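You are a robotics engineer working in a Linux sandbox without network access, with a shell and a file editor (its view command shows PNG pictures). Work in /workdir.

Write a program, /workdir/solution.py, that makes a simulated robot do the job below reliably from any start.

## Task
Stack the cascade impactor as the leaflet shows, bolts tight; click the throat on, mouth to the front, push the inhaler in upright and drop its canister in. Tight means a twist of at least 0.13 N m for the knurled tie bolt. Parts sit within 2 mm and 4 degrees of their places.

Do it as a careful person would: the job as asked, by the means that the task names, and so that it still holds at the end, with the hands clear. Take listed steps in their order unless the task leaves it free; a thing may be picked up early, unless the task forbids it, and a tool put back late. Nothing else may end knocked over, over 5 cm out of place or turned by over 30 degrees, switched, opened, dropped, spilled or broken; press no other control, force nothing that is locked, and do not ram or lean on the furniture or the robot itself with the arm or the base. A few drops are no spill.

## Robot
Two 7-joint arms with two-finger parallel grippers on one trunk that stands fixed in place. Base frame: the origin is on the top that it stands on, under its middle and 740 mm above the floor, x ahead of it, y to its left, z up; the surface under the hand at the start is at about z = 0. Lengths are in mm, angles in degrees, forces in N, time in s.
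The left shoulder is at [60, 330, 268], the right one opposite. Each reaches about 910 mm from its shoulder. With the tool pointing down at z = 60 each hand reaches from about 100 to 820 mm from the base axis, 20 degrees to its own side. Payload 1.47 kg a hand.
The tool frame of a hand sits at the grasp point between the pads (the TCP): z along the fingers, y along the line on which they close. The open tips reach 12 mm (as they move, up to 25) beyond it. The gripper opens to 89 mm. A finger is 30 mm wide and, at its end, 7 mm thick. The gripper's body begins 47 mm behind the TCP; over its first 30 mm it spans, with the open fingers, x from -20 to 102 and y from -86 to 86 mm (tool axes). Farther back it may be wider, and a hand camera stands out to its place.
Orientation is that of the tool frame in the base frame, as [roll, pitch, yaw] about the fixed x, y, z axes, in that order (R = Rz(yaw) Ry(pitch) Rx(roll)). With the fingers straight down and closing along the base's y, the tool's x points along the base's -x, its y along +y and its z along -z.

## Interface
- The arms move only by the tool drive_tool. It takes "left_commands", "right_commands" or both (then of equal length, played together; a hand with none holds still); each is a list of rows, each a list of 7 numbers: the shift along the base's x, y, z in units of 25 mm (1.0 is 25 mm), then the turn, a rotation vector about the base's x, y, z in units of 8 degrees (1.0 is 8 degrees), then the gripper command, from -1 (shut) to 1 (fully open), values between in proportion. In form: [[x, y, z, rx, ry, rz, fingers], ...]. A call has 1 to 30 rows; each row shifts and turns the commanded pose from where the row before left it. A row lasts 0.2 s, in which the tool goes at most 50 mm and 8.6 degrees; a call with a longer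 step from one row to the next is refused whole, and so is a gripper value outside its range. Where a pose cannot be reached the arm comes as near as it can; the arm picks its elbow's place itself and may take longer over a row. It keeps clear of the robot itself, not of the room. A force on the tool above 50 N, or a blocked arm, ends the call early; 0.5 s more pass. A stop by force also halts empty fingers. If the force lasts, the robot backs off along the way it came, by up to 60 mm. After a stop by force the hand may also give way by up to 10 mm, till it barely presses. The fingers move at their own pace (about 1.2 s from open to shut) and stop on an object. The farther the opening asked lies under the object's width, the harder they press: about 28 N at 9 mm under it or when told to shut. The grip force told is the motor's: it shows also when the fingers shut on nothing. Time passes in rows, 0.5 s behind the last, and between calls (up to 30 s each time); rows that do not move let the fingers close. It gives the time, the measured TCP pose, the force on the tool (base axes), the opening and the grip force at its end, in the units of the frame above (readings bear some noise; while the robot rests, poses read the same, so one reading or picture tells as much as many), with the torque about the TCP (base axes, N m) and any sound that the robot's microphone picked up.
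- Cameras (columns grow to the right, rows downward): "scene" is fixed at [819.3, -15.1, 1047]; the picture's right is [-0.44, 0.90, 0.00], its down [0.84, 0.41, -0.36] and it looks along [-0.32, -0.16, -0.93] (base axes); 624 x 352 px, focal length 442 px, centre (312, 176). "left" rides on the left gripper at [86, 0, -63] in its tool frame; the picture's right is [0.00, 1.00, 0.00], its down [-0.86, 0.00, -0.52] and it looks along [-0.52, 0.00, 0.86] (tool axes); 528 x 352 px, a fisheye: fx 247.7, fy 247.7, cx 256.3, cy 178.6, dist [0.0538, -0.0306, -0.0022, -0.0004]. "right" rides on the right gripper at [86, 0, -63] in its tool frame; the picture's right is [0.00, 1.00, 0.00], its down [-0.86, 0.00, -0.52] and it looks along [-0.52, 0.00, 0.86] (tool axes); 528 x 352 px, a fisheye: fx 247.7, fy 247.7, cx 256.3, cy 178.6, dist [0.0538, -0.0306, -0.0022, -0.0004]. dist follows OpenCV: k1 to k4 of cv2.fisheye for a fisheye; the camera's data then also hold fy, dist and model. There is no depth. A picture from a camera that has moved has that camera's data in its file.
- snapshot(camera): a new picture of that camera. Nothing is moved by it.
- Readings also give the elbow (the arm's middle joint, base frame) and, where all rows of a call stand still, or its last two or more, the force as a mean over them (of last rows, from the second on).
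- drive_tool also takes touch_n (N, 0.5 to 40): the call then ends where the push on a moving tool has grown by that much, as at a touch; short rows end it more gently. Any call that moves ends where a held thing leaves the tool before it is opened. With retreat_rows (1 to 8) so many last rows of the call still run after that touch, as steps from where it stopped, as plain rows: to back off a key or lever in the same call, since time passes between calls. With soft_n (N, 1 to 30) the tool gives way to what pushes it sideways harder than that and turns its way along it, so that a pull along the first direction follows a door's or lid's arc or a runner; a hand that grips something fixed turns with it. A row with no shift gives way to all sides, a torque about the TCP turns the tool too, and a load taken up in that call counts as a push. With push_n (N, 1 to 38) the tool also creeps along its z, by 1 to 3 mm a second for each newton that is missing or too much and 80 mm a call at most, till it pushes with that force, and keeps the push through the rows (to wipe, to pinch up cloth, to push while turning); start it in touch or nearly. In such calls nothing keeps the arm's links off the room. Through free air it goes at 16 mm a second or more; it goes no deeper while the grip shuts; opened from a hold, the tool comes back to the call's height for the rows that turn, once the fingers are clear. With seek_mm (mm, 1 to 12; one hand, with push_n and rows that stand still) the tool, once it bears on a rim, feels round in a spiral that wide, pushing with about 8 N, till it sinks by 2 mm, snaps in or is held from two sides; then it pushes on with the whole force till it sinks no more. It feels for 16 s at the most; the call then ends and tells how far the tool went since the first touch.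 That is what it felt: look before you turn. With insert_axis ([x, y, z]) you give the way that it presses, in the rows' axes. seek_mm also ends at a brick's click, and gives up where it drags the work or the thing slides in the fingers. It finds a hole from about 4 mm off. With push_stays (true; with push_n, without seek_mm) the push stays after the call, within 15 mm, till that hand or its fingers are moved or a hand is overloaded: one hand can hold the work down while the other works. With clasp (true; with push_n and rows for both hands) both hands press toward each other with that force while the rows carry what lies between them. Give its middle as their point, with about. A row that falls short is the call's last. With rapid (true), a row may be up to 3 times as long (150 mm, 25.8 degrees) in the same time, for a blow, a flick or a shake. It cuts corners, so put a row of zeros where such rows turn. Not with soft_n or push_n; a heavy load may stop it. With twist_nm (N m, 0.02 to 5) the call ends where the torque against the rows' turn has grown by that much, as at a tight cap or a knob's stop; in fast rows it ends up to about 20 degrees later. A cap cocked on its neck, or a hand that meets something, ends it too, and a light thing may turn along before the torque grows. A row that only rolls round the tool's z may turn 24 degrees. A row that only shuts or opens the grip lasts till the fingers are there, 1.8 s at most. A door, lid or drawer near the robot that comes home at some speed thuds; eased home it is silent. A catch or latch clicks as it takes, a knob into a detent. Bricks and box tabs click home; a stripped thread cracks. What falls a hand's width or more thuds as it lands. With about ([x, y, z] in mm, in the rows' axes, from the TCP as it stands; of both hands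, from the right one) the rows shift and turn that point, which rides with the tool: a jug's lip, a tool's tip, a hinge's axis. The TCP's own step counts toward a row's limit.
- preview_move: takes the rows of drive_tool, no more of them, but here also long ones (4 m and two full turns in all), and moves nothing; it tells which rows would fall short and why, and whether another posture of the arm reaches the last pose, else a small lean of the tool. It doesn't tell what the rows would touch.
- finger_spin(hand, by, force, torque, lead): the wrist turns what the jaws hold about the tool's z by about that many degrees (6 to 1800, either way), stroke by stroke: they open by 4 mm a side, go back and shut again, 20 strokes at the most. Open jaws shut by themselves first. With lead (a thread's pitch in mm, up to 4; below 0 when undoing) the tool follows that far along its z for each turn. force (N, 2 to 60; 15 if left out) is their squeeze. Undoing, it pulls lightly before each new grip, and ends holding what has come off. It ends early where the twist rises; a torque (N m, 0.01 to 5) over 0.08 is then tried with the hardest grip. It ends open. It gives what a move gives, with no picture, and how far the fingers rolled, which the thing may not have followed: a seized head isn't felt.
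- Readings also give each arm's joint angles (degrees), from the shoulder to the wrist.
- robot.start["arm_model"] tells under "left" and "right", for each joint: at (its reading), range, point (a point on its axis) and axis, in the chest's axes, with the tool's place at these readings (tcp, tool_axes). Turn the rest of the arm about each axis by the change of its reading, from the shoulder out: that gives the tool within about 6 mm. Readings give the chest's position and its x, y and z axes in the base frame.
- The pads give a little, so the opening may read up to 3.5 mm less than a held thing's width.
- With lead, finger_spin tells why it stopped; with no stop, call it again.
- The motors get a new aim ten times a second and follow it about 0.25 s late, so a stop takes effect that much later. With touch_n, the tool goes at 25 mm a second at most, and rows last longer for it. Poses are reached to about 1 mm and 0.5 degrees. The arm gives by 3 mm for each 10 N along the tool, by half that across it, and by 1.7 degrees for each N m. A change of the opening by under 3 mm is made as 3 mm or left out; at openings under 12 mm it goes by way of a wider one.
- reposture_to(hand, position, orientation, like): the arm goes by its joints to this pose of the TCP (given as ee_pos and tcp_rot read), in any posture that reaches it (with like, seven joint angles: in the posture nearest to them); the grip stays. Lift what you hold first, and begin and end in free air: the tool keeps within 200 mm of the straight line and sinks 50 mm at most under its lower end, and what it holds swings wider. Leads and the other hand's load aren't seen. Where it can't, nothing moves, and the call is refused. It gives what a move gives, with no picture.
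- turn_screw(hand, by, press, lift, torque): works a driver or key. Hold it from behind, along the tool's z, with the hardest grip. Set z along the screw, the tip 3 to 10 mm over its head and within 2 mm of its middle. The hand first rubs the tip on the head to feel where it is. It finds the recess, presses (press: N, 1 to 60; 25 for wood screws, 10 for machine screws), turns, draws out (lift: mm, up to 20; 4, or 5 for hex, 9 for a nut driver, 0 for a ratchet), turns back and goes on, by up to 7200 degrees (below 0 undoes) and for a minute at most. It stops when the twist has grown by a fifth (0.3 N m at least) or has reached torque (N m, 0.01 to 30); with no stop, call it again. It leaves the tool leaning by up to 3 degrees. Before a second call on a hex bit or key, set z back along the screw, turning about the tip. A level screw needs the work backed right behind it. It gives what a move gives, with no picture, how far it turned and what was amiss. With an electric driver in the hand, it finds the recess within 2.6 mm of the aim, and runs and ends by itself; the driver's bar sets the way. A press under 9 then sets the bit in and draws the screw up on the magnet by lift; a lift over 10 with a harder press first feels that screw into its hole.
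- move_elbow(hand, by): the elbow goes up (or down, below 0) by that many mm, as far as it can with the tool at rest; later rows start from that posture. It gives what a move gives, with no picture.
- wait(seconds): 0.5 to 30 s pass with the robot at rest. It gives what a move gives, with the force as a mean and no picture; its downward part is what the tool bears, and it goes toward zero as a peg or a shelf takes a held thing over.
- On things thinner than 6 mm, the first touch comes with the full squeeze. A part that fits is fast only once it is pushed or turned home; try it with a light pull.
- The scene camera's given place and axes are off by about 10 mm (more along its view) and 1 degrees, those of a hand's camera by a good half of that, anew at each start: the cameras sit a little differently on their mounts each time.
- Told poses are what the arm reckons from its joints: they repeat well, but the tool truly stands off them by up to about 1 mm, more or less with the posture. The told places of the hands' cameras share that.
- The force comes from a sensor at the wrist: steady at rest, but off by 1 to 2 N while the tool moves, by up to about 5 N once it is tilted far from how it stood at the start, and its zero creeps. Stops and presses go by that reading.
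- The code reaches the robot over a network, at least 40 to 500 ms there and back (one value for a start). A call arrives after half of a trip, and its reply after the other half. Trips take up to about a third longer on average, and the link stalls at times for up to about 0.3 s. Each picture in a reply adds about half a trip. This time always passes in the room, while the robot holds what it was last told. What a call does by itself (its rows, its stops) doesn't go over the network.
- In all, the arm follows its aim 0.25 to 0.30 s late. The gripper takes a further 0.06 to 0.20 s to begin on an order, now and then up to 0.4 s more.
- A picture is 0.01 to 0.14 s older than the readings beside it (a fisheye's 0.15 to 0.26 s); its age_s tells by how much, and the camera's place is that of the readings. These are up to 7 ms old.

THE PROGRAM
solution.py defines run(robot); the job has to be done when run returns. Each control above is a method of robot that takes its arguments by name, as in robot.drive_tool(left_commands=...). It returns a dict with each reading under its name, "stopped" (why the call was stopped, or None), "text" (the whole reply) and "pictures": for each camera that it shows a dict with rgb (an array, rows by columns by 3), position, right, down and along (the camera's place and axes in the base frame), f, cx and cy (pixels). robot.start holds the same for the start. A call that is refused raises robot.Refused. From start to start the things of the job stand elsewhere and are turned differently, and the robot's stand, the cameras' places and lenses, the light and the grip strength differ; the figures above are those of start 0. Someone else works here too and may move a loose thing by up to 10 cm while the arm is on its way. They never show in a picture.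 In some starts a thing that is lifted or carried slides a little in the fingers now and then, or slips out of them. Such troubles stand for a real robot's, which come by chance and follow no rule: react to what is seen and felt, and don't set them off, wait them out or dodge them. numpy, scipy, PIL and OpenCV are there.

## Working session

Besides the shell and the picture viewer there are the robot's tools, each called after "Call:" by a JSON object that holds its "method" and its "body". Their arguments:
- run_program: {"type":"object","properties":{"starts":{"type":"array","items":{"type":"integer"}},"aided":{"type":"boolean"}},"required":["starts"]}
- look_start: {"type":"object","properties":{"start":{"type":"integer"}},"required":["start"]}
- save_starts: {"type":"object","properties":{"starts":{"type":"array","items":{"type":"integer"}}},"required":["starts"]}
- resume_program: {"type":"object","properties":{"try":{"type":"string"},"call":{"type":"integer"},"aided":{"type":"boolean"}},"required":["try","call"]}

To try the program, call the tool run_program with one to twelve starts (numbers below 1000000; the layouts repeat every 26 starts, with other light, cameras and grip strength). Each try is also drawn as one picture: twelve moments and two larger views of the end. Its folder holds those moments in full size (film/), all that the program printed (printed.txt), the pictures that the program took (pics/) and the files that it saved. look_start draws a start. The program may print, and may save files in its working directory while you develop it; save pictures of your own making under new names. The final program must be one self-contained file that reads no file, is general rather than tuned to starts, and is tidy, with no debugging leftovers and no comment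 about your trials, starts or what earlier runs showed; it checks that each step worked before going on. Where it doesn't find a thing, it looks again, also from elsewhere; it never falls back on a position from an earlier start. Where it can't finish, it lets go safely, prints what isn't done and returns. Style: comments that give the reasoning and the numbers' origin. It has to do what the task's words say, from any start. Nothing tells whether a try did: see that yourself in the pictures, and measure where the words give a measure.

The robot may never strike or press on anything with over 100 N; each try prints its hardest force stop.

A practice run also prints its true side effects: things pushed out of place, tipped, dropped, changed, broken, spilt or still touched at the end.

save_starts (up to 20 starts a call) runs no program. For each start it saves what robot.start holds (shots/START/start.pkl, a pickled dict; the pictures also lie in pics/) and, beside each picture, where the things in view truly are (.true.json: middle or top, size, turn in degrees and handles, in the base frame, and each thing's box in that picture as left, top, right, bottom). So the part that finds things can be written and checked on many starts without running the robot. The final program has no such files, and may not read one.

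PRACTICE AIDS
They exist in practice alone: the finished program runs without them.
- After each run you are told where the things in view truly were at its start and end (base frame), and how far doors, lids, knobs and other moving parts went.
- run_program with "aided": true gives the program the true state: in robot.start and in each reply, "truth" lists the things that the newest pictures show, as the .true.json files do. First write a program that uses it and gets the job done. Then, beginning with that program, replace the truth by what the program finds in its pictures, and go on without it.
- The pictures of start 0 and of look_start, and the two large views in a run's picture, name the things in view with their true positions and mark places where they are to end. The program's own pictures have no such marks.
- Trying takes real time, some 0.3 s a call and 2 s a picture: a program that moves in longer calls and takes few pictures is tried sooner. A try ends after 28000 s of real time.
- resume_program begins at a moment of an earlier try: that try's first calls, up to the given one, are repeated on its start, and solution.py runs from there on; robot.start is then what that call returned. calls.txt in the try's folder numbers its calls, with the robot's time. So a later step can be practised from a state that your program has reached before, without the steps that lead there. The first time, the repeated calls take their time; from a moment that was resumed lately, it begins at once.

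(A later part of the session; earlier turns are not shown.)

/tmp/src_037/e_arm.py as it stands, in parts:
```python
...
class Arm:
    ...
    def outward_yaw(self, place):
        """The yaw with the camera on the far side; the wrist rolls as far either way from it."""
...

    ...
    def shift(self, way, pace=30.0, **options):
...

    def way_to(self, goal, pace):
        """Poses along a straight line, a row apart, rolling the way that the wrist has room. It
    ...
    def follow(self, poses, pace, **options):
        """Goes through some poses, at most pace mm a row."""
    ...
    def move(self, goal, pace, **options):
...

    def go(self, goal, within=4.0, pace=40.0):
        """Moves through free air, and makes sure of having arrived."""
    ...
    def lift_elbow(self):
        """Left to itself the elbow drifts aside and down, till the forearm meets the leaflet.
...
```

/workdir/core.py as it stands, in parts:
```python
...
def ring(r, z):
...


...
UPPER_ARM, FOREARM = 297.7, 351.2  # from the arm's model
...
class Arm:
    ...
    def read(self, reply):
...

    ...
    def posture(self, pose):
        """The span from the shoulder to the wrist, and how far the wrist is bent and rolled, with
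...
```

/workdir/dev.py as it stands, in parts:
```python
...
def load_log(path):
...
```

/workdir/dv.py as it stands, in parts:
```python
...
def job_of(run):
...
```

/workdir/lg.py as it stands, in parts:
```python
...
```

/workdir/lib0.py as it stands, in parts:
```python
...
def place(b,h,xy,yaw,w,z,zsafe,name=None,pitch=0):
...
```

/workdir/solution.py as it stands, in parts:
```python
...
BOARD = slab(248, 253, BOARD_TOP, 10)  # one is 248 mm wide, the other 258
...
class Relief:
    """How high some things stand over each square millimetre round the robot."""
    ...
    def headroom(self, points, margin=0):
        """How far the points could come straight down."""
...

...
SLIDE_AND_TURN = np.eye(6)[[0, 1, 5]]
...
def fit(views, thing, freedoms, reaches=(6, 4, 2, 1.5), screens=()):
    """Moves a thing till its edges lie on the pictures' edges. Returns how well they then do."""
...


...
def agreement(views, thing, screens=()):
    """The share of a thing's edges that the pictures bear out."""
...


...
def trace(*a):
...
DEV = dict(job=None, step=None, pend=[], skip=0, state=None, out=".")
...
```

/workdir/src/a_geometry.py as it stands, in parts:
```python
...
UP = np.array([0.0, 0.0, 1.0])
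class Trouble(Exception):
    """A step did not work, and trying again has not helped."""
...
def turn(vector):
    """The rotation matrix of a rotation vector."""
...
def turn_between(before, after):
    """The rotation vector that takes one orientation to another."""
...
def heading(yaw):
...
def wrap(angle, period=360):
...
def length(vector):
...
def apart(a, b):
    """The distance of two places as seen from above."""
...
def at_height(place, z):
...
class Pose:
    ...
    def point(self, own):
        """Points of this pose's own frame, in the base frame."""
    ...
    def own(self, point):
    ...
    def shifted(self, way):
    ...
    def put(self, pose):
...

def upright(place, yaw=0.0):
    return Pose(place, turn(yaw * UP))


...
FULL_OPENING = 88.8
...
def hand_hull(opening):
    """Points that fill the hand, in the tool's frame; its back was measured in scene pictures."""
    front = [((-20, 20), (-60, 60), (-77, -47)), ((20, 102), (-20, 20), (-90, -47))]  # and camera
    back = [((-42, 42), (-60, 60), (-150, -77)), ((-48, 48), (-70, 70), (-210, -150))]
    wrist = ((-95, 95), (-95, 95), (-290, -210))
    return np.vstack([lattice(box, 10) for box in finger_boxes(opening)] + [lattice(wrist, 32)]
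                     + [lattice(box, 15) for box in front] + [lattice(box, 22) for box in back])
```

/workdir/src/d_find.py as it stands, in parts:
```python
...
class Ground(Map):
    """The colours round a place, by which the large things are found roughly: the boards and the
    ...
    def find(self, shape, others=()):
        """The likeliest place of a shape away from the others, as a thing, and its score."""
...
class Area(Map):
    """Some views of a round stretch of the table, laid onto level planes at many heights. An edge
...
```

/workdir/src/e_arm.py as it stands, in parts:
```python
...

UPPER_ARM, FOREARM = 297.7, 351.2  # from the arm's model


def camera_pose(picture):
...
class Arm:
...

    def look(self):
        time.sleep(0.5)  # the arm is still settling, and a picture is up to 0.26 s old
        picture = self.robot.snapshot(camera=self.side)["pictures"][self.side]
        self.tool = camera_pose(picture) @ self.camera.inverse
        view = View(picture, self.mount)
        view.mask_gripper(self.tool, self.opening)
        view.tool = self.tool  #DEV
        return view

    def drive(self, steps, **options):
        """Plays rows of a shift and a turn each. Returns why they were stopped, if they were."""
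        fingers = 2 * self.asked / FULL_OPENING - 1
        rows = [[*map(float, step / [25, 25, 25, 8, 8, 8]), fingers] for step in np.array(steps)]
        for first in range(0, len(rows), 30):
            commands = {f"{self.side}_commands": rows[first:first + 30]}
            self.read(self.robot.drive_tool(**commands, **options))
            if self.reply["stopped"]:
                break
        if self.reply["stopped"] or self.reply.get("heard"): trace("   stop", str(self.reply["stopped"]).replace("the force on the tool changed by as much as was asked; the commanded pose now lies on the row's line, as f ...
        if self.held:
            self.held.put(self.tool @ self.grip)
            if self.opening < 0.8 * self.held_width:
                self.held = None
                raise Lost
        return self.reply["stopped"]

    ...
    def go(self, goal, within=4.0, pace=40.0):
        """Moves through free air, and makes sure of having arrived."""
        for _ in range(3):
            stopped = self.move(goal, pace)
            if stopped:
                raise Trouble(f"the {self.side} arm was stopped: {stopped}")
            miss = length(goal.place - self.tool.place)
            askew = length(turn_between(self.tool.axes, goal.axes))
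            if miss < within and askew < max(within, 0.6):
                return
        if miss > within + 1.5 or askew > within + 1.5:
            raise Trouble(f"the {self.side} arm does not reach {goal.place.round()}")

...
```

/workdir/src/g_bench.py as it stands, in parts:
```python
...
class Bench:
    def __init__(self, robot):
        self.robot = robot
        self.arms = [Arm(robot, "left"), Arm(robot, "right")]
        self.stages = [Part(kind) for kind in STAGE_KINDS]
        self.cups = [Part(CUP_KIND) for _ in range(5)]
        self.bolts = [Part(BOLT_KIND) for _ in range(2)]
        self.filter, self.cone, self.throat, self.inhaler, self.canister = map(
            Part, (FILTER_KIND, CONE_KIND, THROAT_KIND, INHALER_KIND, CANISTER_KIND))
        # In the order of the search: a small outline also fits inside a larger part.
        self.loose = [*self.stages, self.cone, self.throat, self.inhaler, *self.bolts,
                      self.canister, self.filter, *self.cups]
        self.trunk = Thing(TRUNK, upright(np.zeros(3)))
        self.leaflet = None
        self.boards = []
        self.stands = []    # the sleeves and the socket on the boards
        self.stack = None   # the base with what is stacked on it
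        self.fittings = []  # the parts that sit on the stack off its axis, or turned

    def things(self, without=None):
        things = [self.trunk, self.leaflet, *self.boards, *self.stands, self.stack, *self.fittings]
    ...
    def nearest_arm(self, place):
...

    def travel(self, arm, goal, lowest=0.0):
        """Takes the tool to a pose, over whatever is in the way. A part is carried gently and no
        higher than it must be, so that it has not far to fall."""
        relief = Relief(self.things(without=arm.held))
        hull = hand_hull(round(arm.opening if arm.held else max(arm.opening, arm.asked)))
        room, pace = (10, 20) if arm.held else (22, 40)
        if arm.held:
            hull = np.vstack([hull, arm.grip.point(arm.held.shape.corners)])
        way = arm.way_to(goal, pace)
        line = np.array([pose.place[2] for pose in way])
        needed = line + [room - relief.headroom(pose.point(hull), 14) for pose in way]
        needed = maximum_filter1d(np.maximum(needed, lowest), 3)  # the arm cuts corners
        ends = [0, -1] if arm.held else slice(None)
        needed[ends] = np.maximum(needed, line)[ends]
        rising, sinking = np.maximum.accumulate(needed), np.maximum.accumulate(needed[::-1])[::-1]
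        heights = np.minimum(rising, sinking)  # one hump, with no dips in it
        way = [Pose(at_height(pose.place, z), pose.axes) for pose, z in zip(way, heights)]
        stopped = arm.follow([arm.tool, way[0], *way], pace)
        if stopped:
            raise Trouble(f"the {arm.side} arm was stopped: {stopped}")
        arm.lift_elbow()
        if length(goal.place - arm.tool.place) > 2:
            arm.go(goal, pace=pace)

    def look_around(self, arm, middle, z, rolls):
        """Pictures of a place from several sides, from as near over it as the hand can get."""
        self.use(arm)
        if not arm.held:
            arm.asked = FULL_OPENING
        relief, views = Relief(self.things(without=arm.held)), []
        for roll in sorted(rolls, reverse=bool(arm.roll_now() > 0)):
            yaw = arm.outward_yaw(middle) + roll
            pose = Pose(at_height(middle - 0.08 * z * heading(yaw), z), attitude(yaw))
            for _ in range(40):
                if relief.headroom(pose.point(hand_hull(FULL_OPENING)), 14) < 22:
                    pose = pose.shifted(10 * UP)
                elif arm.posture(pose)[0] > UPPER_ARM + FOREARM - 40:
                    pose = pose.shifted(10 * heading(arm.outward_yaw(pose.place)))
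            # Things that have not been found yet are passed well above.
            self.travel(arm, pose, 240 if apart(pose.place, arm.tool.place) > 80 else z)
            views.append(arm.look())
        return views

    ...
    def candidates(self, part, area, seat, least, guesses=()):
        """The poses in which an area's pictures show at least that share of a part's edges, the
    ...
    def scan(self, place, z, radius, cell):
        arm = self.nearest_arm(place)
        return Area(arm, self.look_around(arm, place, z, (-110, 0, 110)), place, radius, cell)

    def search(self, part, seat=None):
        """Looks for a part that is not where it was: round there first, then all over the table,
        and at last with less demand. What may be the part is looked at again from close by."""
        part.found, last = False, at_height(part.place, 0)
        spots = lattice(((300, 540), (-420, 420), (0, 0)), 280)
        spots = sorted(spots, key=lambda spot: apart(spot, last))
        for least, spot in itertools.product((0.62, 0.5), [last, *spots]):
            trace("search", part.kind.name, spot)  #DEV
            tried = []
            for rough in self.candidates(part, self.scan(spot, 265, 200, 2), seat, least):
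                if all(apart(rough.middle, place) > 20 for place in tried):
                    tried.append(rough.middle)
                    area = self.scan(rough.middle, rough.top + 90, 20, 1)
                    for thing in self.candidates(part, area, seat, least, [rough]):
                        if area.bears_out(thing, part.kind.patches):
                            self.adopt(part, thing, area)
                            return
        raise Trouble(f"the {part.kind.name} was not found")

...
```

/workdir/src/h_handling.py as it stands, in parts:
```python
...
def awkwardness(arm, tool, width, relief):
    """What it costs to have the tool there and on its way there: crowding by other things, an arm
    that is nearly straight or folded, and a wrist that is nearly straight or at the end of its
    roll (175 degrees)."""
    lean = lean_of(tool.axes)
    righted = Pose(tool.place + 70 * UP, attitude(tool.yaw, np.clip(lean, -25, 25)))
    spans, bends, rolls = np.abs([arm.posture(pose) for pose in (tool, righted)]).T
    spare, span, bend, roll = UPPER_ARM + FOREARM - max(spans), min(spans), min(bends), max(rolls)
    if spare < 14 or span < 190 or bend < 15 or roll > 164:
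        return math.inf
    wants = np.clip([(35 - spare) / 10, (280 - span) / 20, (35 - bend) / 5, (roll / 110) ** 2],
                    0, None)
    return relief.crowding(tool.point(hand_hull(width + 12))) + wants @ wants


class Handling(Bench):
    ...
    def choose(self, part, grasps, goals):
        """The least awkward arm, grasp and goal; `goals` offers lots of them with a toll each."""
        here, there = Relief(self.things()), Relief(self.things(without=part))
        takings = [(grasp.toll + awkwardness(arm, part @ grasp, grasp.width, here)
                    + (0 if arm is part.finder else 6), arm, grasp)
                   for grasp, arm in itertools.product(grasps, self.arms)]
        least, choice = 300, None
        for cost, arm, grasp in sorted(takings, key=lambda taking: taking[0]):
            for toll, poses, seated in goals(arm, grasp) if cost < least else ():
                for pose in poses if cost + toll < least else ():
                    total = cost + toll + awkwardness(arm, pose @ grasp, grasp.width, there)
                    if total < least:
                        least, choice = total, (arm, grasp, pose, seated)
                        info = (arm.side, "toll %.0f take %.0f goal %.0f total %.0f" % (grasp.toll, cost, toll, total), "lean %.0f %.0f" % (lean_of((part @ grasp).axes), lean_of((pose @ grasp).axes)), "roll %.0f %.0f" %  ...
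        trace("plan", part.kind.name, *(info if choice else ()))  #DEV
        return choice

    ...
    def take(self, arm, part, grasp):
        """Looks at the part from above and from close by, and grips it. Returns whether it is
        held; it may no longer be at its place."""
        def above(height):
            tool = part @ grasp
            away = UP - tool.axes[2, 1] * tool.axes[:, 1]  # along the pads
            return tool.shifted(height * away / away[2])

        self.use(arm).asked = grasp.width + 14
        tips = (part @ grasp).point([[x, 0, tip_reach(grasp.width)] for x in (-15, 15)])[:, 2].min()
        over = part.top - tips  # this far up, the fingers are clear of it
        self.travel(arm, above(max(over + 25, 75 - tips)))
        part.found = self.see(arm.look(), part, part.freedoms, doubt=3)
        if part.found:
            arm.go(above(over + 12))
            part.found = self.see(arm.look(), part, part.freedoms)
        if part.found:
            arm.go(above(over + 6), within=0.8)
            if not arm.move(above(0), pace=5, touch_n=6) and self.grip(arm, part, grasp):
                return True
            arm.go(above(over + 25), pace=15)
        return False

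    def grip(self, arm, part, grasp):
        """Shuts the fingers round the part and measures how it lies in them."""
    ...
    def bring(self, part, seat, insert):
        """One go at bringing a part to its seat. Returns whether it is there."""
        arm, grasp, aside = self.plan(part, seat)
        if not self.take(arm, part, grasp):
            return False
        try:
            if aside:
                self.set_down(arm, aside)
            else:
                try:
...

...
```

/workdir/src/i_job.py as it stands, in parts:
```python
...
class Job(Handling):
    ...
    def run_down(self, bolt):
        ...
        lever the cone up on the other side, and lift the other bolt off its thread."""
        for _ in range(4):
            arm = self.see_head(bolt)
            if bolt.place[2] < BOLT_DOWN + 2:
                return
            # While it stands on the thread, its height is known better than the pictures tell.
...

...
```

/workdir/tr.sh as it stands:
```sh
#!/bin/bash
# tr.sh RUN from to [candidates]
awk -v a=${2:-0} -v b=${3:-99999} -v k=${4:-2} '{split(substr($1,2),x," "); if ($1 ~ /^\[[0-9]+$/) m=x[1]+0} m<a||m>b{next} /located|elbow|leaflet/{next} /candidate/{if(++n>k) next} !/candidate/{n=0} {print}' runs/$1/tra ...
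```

View /workdir/v/a.png

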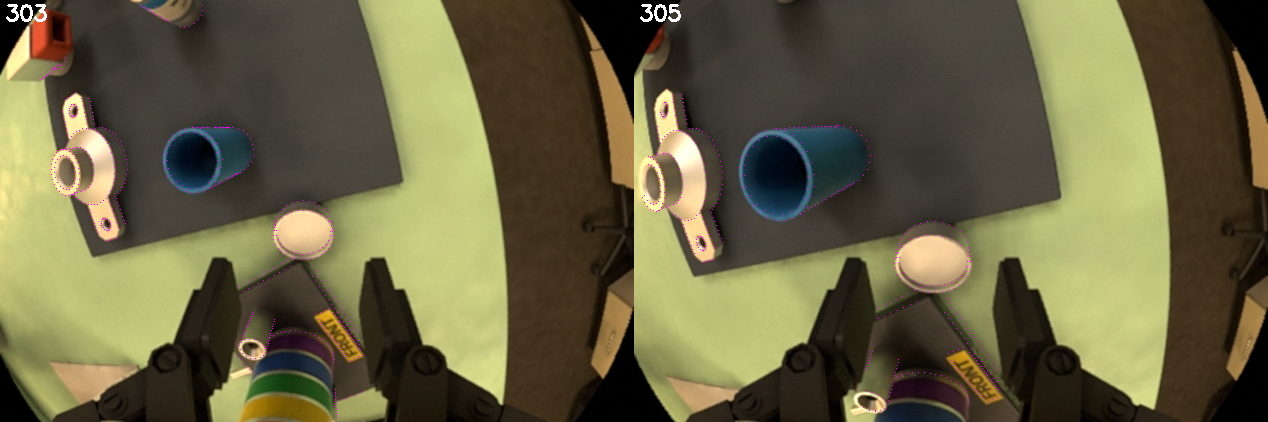

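```bash
cd /workdir; python3 - <<'EOF'
exec(open('dv.py').read())
L=load_log('runs/038_start105/log.pkl')
def pose(r): return Pose(r['left_ee_pos'],Rotation.from_euler('xyz',r['left_tcp_rot'],degrees=True).as_matrix())
for n in (308,317,324,332,339,346,355,363,371,380,388):
    r=L[n][2]; t=pose(r); r0=L[n-1][2]
    dF=np.array(r['left_force'])-r0['left_force']; dT=np.array(r['left_ft_torque'])-r0['left_ft_torque']
    P=t.own(np.array([538.5,-88,0])+np.vstack([ring(22.8,113.3).edges[:,:3],ring(27,110).edges[:,:3]]))
    i=np.argmax(P[:,0]); print(n,t.place,'nearest',P[i],'dF',dF,'dT',dT)
print(P[np.argsort(-P[:,0])[:14]])
EOF
ls runs/038_start105/film/
```

```text
308 [576.4  -4.2  50.6] nearest [-47.46  -7.41 -73.77] dF [-0.1 -0.1  0.8] dT [-0.02 -0.01 -0.02]
317 [576.2  -3.8  50.1] nearest [-48.    -7.83 -74.04] dF [-0.1  0.1  0.2] dT [-0.01 -0.01 -0.01]
324 [576.9  -3.6  49.9] nearest [-48.55  -7.24 -74.32] dF [-0.1  0.9  1.7] dT [-0.18  0.02 -0.03]
332 [577.9  -4.   50.4] nearest [-48.74  -7.27 -73.84] dF [0.1 0.  0.4] dT [ 0.01  0.02 -0.01]
339 [577.4  -3.   50. ] nearest [-49.17  -7.24 -74.5 ] dF [0.  0.1 0.6] dT [-0.04  0.01  0.  ]
346 [577.5  -3.2  50.2] nearest [-49.09  -7.29 -74.26] dF [-0.1  0.3  0.8] dT [-0.06  0.01 -0.02]
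355 [576.6  -3.3  50. ] nearest [-48.59  -7.2  -74.34] dF [-0.3  0.6  1. ] dT [-0.12 -0.01 -0.04]
363 [576.4  -3.7  50. ] nearest [-48.43  -6.67 -74.1 ] dF [0.1 0.3 0.7] dT [-0.06  0.03 -0.02]
371 [576.7  -4.2  50.3] nearest [-47.8   -6.45 -74.  ] dF [-0.2  0.1  1.1] dT [-0.07  0.02 -0.02]
380 [576.1  -4.5  50.4] nearest [-47.44  -6.95 -73.64] dF [0.1 0.4 0.7] dT [-0.1   0.03 -0.02]
388 [576.1  -2.8  50.6] nearest [-48.89  -5.71 -74.02] dF [0.8 0.  1.1] dT [-0.03  0.11  0.04]
[[-48.89  -5.71 -74.02]
 [-49.05  -9.16 -73.83]
 [-49.15  -2.27 -74.32]
 [-49.65 -12.57 -73.76]
 [-49.83   1.09 -74.72]
 [-50.66 -15.88 -73.81]
 [-50.93   4.34 -75.22]
 [-52.07 -19.03 -73.97]
 [-52.15  -7.69 -78.16]
 [-52.21  -4.2  -78.41]
 [-52.42   7.4  -75.82]
 [-52.6  -11.14 -78.05]
 [-52.78  -0.78 -78.79]
 [-53.56 -14.5  -78.08]]
00_0s.png
01_21s.png
02_54s.png
03_110s.png
04_138s.png
05_178s.png
06_226s.png
07_285s.png
08_358s.png
09_497s.png
10_636s.png
11_765s.png
```

```bash
cd /workdir; cp -r src /tmp/src_038; cp core.py /tmp/core_038.py; python3 - <<'EOF'
exec(open('dv.py').read())
J=job_of('038_start111'); a=J.arms[0]
for p,r in (([569.1, -115.5, 290.2],[-177.4, 16.8, 64.7]),([569.4, -114.7, 291.8],[-176.8, 18.1, 100.7]),([568.1, -114.5, 289.9],[-177.5, 16.9, 63.2])):
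    print(UPPER_ARM+FOREARM-a.posture(Pose(p,Rotation.from_euler('xyz',r,degrees=True).as_matrix()))[0])
# smallest spare seen in the runs, and out-of-reach notes
import glob
for run in sorted(glob.glob('runs/03[1-8]*')):
    L=load_log(run+'/log.pkl'); 
    if not L: continue
    J=job_of(run[5:]); sp=[]; notes=[]
    for n,(name,args,r) in enumerate(L):
        if name=='drive_tool':
            a=J.arms['right_commands' in args]; a.read(r); s=UPPER_ARM+FOREARM-a.posture(a.tool)[0]; sp.append(s)
            for l in r['text'].split('\n'):
                if 'out of reach' in l: notes.append((n,round(s),l.split('can:')[1][:90]))
    print(run,np.sort(sp)[:3],len(notes),notes[:3])
EOF
```

```text
0.20521292072157848
44.4585655279343
0.1895191885909071
runs/031_start101 [21.99 23.74 24.49] 0 []
runs/031_start102 [23.6  34.28 36.44] 0 []
runs/031_start103 [22.7  23.31 25.72] 0 []
runs/031_start105 [21.08 31.83 32.68] 0 []
runs/032_start101 [21.99 23.74 24.84] 0 []
runs/033_start101 [21.99 23.74 24.84] 0 []
runs/034_start107 [34.78 52.51 53.25] 0 []
runs/034_start108 [24.39 43.42 44.35] 0 []
runs/034_start109 [23.48 37.26 42.  ] 0 []
runs/034_start111 [67.85 87.91 88.23] 0 []
runs/035_start107 [33.59 52.06 55.14] 13 [(208, 446, ' row 15 (row 15: joint 6 at its end (1 is at the shoulder); short by 1.0 mm and 3.0 degree'), (220, 247, ' row 9 (row 9: joint 6, 7 at its end (1 is at the shoulder); short by 1.0 mm and 6.0 degre'), (222, 248, ' row 1 (row 1: joint 6, 7 at its end (1 is at the shoulder); short by 2.0 mm and 7.0 degre')]
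runs/035_start108 [25.56 44.53 44.97] 16 [(47, 498, ' row 22 (row 22: joint 1, 5 at its end (1 is at the shoulder); short by 18.0 mm and 6.0 de'), (49, 499, ' row 1 (row 1: joint 1, 5 at its end (1 is at the shoulder); short by 19.0 mm and 6.0 degr'), (50, 499, ' row 1 (row 1: joint 1, 5 at its end (1 is at the shoulder); short by 19.0 mm and 6.0 degr')]
runs/035_start109 [0.43 0.55 2.93] 1 [(19, 1, ' row 5 (row 5: the arm is stretched; short by 9.0 mm and 0.0 degrees)')]
runs/035_start111 [68.79 87.2  87.21] 0 []
runs/036_start107 [30.03 31.95 32.99] 0 []
runs/036_start108 [25.4  44.02 44.4 ] 0 []
runs/036_start109 [-0.11 -0.06  0.2 ] 5 [(120, 0, ' row 11 (row 11: the arm is stretched; short by 22.0 mm and 0.0 degrees)'), (129, 0, ' row 30 (row 30: the arm is stretched; short by 9.0 mm and 0.0 degrees)'), (130, 0, ' row 1 (row 1: the arm is stretched; short by 20.0 mm and 0.0 degrees)')]
runs/036_start111 [30.58 31.   32.31] 0 []
runs/037_start107 [ 0.51 34.16 35.02] 1 [(209, 1, ' row 5 (row 5: the arm is stretched; short by 32.0 mm and 0.0 degrees)')]
runs/037_start108 [24.96 44.62 45.59] 0 []
runs/037_start109 [25.18 36.27 42.68] 1 [(229, 155, ' row 2 (row 2: the arm would meet the other arm; short by 39.0 mm and 0.0 degrees)')]
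runs/037_start111 [22.8  22.82 23.34] 0 []
runs/038_start102 [21.21 24.35 27.61] 0 []
runs/038_start103 [-0.03  0.38 19.22] 2 [(731, 0, ' row 10 (row 10: the arm is stretched; short by 2.0 mm and 8.0 degrees)'), (732, 0, ' row 2 (row 2: the arm is stretched; short by 2.0 mm and 8.0 degrees)')]
runs/038_start105 [40.18 45.68 58.81] 0 []
runs/038_start111 [-0.08  0.17  0.19] 7 [(876, 0, ' row 7 (row 7: the arm is stretched; short by 1.0 mm and 4.0 degrees)'), (877, 0, ' row 1 (row 1: the arm is stretched; short by 1.0 mm and 7.0 degrees)'), (878, 0, ' row 1 (row 1: the arm is stretched; short by 1.0 mm and 7.0 degrees)')]
```

```bash
cd /workdir; python3 lg.py 037_start109 225 233 | cut -c1-200; python3 lg.py 037_start107 206 212 | cut -c1-200; python3 lg.py 038_start103 730 742 | cut -c1-200; ./tr.sh 037_start109 215 235 0 | cut -c1-170
```

```text
225 r 1 [0.4 0.4 -2.8] [-0 -0 -0] > [318.6 106.5 36.5] [179.8 -60.0 -29.7] F [-1.0 -0.6 -0.8] j [91 43 -13 103 -50 71 143] e [66 -93 448] 
226 r 11 [0.0 0.0 -22.0] [0 0 0] > [318.9 107.1 27.0] [179.8 -60.0 -29.7] F [-1.1 -0.8 0.1] j [91 44 -12 103 -50 71 143] e [66 -89 442] stopped in row
227 r 1 [0.0 0.0 0.0] [0 0 0] > [318.9 107.1 27.0] [179.8 -60.0 -29.7] F [-0.8 -0.6 -0.4] j [91 44 -12 102 -50 71 143] e [66 -89 442] 
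228 r 3 [0.0 0.0 32.1] [0 0 0] > [318.5 106.1 59.2] [179.7 -60.0 -29.6] F [-0.8 -0.6 -0.2] j [92 40 -13 104 -50 73 141] e [65 -103 460] 
229 r 28 [111.5 -535.9 270.8] [39 39 -75] > [318.6 107.3 97.4] [179.8 -59.9 -29.7] F [-0.8 -0.7 -0.6] j [92 35 -13 105 -49 76 138] e [64 -119 478] 
230 move_elbow
231 r 20 [111.4 -537.2 232.5] [39 39 -74] > [429.7 -430.0 330.0] [-179.7 -0.2 -104.2] F [-0.4 0.3 0.2] j [42 -29 -44 118 -20 83 108] e [3 -430 543] 
232 l 12 [-92.6 -310.0 -65.2] [-0 -0 15] > [337.0 119.5 265.8] [179.8 -0.1 69.6] F [0.6 0.1 0.2] j [8 -28 24 135 12 71 96] e [-38 322 549] 
233 snapshot
206 r 1 [0.0 0.0 0.0] [0 0 0] > [539.6 155.3 75.1] [-179.6 0.0 45.0] F [-0.2 0.1 0.0] j [46 53 -1 64 2 64 -0] e [245 -141 404] 
207 r 3 [0.0 0.0 37.2] [0 0 0] > [539.4 154.8 111.8] [-179.6 0.1 45.0] F [-0.3 0.3 -0.4] j [46 50 -1 61 1 68 -0] e [241 -145 414] 
208 snapshot
209 r 22 [-109.4 -585.0 217.7] [-0 -0 -60] > [538.6 153.9 258.4] [-179.6 -0.2 45.0] F [-0.5 0.4 0.1] j [45 57 -0 25 1 98 0] e [254 -135 382] 
210 r 16 [-108.5 -583.8 71.6] [-0 0 -61] > [431.4 -428.9 330.3] [-179.9 0.0 -15.2] F [-0.4 0.2 -0.1] j [18 -21 -27 119 -9 80 9] e [8 -372 558] 
211 l 13 [180.5 -241.3 -230.3] [-0 -0 -11] > [609.8 189.2 99.2] [179.7 0.1 -29.8] F [0.5 0.7 -0.2] j [25 27 -12 103 7 51 -20] e [229 265 505] 
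212 snapshot
730 snapshot
731 l 19 [4.0 -3.7 -2.3] [20 -7 -120] > [566.0 -91.6 288.5] [178.4 0.6 -94.7] F [0.3 -0.1 0.3] j [41 55 -4 23 4 103 -56] e [268 157 392] 
732 l 10 [3.8 -4.4 -7.1] [10 -10 -68] > [564.9 -91.0 286.6] [178.7 2.2 -102.0] F [0.3 -0.2 0.3] j [41 55 -4 24 2 103 -63] e [265 155 395] 
733 l 9 [4.9 -5.0 -5.2] [8 -9 -60] > [569.6 -95.7 282.3] [-179.8 15.0 -162.4] F [-0.3 0.2 0.1] j [44 34 0 64 -14 75 -115] e [208 186 483] 
734 snapshot
735 l 16 [0.6 -0.7 -75.6] [0 0 0] > [569.5 -96.2 206.6] [-179.9 14.9 -162.3] F [0.1 -0.1 0.0] j [44 34 0 76 -15 64 -112] e [211 186 481] 
736 snapshot
737 l 1 [0.1 -0.4 -0.3] [0 0 0] > [570.1 -96.8 206.8] [179.7 15.2 -161.9] F [-0.1 0.2 -0.2] j [44 35 0 75 -15 64 -112] e [211 184 479] 
738 l 1 [-0.6 0.6 -0.4] [-0 0 -0] > [569.2 -96.4 206.2] [-179.8 14.9 -161.9] F [-0.3 0.1 -0.3] j [44 34 0 76 -15 64 -112] e [210 186 481] 
739 l 1 [0.0 0.0 0.0] [0 0 0] > [569.4 -95.5 206.1] [180.0 15.0 -161.9] F [-0.1 2.5 0.5] j [44 34 0 76 -15 64 -112] e [210 186 480] 
740 l 1 [0.0 0.0 0.0] [0 0 0] > [569.3 -95.7 206.0] [180.0 15.0 -161.9] F [0.2 0.0 -0.1] j [44 34 0 76 -15 64 -112] e [210 186 480] 
741 snapshot
742 l 5 [0.0 0.0 75.0] [0 0 0] > [569.2 -95.8 280.3] [180.0 15.0 -161.9] F [-0.2 0.2 -0.7] j [44 34 1 64 -14 76 -114] e [209 186 482] 
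[216 650]    see yellow stage [ 0.    0.1  -0.13] -0.08 0.91
[221 659]    gripped 53.70 26.70 [-0.12 -0.03 -0.59]
[222 659]    see yellow stage [0.01 0.62 0.01] 0.00 0.87
[226 670]    stop stopped in row 7 (right hand): touch None 53.70
[226 670]    set down [-0.32  0.48  1.72] [-1.1 -0.8  0.1] [ 91.2  44.3 -12.5 102.6 -49.5  70.7 143.2]
[228 673] search yellow stage [330. 100.   0.]
```

```bash
cd /workdir; python3 - <<'EOF'
def sub(f, a, b):
    s=open(f).read(); assert s.count(a)==1, (f, a, s.count(a)); open(f,'w').write(s.replace(a,b))
A='src/a_geometry.py'; E='src/e_arm.py'; H='src/h_handling.py'; F='src/f_parts.py'; G='src/g_bench.py'; J='src/i_job.py'; D='src/d_find.py'
sub(A,'''    """Points that fill the hand, in the tool's frame; its back was measured in scene pictures."""
''','''    """Points that fill the hand, in the tool's frame. Its back was measured in pictures and by
    touch."""
''')
sub(A,'''    back = [((-42, 42), (-60, 60), (-150, -77)), ((-48, 48), (-70, 70), (-210, -150))]
''','''    back = [((-60, 60), (-60, 60), (-150, -76)), ((-60, 60), (-70, 70), (-210, -150))]
''')
sub(E,'''UPPER_ARM, FOREARM = 297.7, 351.2  # from the arm's model
''','''UPPER_ARM, FOREARM = 297.7, 351.2  # from the arm's model
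REACH = UPPER_ARM + FOREARM
''')
sub(E,'''    def look(self):
''','''    def within_reach(self, pose, spare):
        """The pose, drawn toward the shoulder till the arm has that much of its reach to spare."""
        while self.posture(pose)[0] > REACH - spare and apart(pose.place, self.shoulder) > 300:
            pose = pose.shifted(5 * heading(self.outward_yaw(pose.place)))
        return pose

    def miss(self, goal):
        """How far the tool is from a pose, in mm or in degrees, whichever is more."""
        return max(length(goal.place - self.tool.place),
                   0.8 * length(turn_between(self.tool.axes, goal.axes)))

    def look(self):
''')
sub(E,'''            if self.reply["stopped"]:
                break
''','''            if self.reply["stopped"] or "out of reach" in self.reply["text"]:
                break
''')
sub(E,'''            miss = length(goal.place - self.tool.place)
            askew = length(turn_between(self.tool.axes, goal.axes))
            if miss < within and askew < max(within, 0.6):
                return
        if miss > within + 1.5 or askew > within + 1.5:
''','''            if self.miss(goal) < within:
                return
        if self.miss(goal) > within + 1.5:
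''')
sub(E,'''whichever is more."""''','''whichever is more; a degree
        counts for 0.8 mm, which it is at the fingertips and the part in them."""''')
s=open(G).read()
a=s.index('    def travel(self'); b=s.index('    def look_around(self')
s=s[:a]+'''    def route(self, arm, goal, pace, lowest):
        """Poses that take the tool to a goal over whatever is in the way. A part is carried no
        higher than it must be, so that it has not far to fall."""
        relief = Relief(self.things(without=arm.held))
        hull, room = hand_hull(round(max(arm.opening, arm.asked))), 22
        if arm.held:
            hull, room = np.vstack([hull, arm.grip.point(arm.held.shape.corners)]), 10
        way = arm.way_to(goal, pace)
        line, ends = [pose.place[2] for pose in way], [0, -1] if arm.held else slice(None)
        for _ in range(2):  # a pose that is drawn within reach may come over something else
            needed = [pose.place[2] + room - relief.headroom(pose.point(hull), 14) for pose in way]
            needed = maximum_filter1d(np.maximum(needed, lowest), 3)  # the arm cuts corners
            needed[ends] = np.maximum(needed, line)[ends]
            heights = np.minimum(np.maximum.accumulate(needed),  # one hump, with no dips in it
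                                 np.maximum.accumulate(needed[::-1])[::-1])
            way = [arm.within_reach(Pose(at_height(pose.place, z), pose.axes), 10)
                   for pose, z in zip(way, heights)]
        return [arm.tool, way[0], *way]

    def travel(self, arm, goal, lowest=0.0):
        """Takes the tool to a pose, gently if it holds a part. Where the arm falls short, the rest
        of the way is worked out anew."""
        pace = 20 if arm.held else 40
        for level in (lowest, 0, 0):
            stopped = arm.follow(self.route(arm, goal, pace, level), pace)
            if stopped:
                raise Trouble(f"the {arm.side} arm was stopped: {stopped}")
            arm.lift_elbow()
            if apart(goal.place, arm.tool.place) < 25:
                if arm.miss(goal) > 2:
                    arm.go(goal, pace=pace)
                return
        raise Trouble(f"the {arm.side} arm does not get to {goal.place.round()}")

'''+s[b:]
open(G,'w').write(s)
sub(G,'''            for _ in range(40):
                if relief.headroom(pose.point(hand_hull(FULL_OPENING)), 14) < 22:
                    pose = pose.shifted(10 * UP)
                elif arm.posture(pose)[0] > UPPER_ARM + FOREARM - 40:
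                    pose = pose.shifted(10 * heading(arm.outward_yaw(pose.place)))
''','''            for _ in range(4):
                lack = 22 - relief.headroom(pose.point(hand_hull(FULL_OPENING)), 14)
                pose = arm.within_reach(pose.shifted(max(lack, 0) * UP), 40)
''')
sub(H,'spare, span, bend, roll = UPPER_ARM + FOREARM - max(spans)','spare, span, bend, roll = REACH - max(spans)')
# boards
sub(G,'''        arm = self.nearest_arm(place)
        return Area(arm, self.look_around(arm, place, z, (-110, 0, 110)), place, radius, cell)
''','''        arm = self.nearest_arm(place)
        return Area(arm, self.look_around(arm, place, z, (-110, 0, 110)), place, radius, cell)

    def see_board(self, board, views):
        """A board lies loose too. If it has been moved, what stood on it has gone along."""
        seen = Ground(views, board.place, 130).find(BOARD)[0]
        seen.axes = turn(wrap(seen.yaw - board.yaw, 90) * UP) @ board.axes
        score = fit(views, seen, SLIDE_AND_TURN, (13, 9, 6, 4, 2, 1.5))
        trace("   board", board.own(seen.place), wrap(seen.yaw - board.yaw), score, agreement(views, board))  #DEV
        # A board is up to 5 mm off its shape's width, so a smaller shift tells nothing.
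        if score > 0.45 and np.abs(seen.corners - board.corners).max() > 8:
            for thing in self.stands + self.loose:
                if Relief([board]).heights(thing.middle):
                    thing.put(seen @ board.inverse @ thing)
            board.put(seen)
''')
sub(G,'''            tried = []
            for rough in self.candidates(part, self.scan(spot, 265, 200, 2), seat, least):
''','''            wide, tried = self.scan(spot, 265, 200, 2), []
            for board in self.boards:
                if apart(board.place, spot) < 220:
                    self.see_board(board, wide.views)
            for rough in self.candidates(part, wide, seat, least):
''')
# failed grasps, lift
sub(G,'''        self.fittings = []  # the parts that sit on the stack off its axis, or turned
''','''        self.fittings = []  # the parts that sit on the stack off its axis, or turned
        self.mishaps = []   # the tool's poses in which a part could not be taken
''')
sub(H,'''        here, there = Relief(self.things()), Relief(self.things(without=part))
        takings = [(grasp.toll + awkwardness(arm, part @ grasp, grasp.width, here)
                    + (0 if arm is part.finder else 6), arm, grasp)
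                   for grasp, arm in itertools.product(grasps, self.arms)]
        least, choice = 300, None
''','''        here, there = Relief(self.things()), Relief(self.things(without=part))
        takings, least, choice = [], 300, None
        for grasp, arm in itertools.product(grasps, self.arms):
            tool = part @ grasp
            cost = grasp.toll + awkwardness(arm, tool, grasp.width, here)
            cost += sum(max(0, 40 - gap(tool, mishap)) for mishap in self.mishaps)
            takings.append((cost + (0 if arm is part.finder else 6), arm, grasp))
''')
sub(H,'''            if not arm.move(above(0), pace=5, touch_n=6) and self.grip(arm, part, grasp):
                return True
''','''            if not arm.move(above(0), pace=5, touch_n=6) and self.grip(arm, part, grasp):
                # Should it stay behind, the fingers must be off it before they move sideways.
                arm.shift((over + 6) * UP, pace=15)
                return True
            self.mishaps.append(above(0))
''')
sub(H,'''        if not self.take(arm, part, grasp):
            return False
        try:
            if aside:
''','''        try:
            if not self.take(arm, part, grasp):
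                return False
            if aside:
''')
# one measure for the distance of two poses
s=open(E).read(); a=s.index('    def miss(self'); b=s.index('    def look(self')
open(E,'w').write((s[:a]+s[b:]).replace('self.miss(goal)','gap(self.tool, goal)'))
sub(G,'arm.miss(goal) > 2','gap(arm.tool, goal) > 2')
sub(A,'''def upright(place, yaw=0.0):
''','''def gap(a, b):
    """How far two poses are apart; a degree counts for what it is 45 mm away, 0.8 mm."""
    return max(length(a.place - b.place), 0.8 * length(turn_between(a.axes, b.axes)))


def upright(place, yaw=0.0):
''')
EOF
./build.sh final; awk 'length>100{print FILENAME":"FNR": "length": "$0}' solution.py; ./build.sh; grep -n "def take" -A26 src/h_handling.py
```

```text
109:    def take(self, arm, part, grasp):
110-        """Looks at the part from above and from close by, and grips it. Returns whether it is
111-        held; it may no longer be at its place."""
112-        def above(height):
113-            tool = part @ grasp
114-            away = UP - tool.axes[2, 1] * tool.axes[:, 1]  # along the pads
115-            return tool.shifted(height * away / away[2])
116-
117-        self.use(arm).asked = grasp.width + 14
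118-        tips = (part @ grasp).point([[x, 0, tip_reach(grasp.width)] for x in (-15, 15)])[:, 2].min()
119-        over = part.top - tips  # this far up, the fingers are clear of it
120-        self.travel(arm, above(max(over + 25, 75 - tips)))
121-        part.found = self.see(arm.look(), part, part.freedoms, doubt=3)
122-        if part.found:
123-            arm.go(above(over + 12))
124-            part.found = self.see(arm.look(), part, part.freedoms)
125-        if part.found:
126-            arm.go(above(over + 6), within=0.8)
127-            if not arm.move(above(0), pace=5, touch_n=6) and self.grip(arm, part, grasp):
128-                # Should it stay behind, the fingers must be off it before they move sideways.
129-                arm.shift((over + 6) * UP, pace=15)
130-                return True
131-            self.mishaps.append(above(0))
132-            arm.go(above(over + 25), pace=15)
133-        return False
134-
135-    def grip(self, arm, part, grasp):
```

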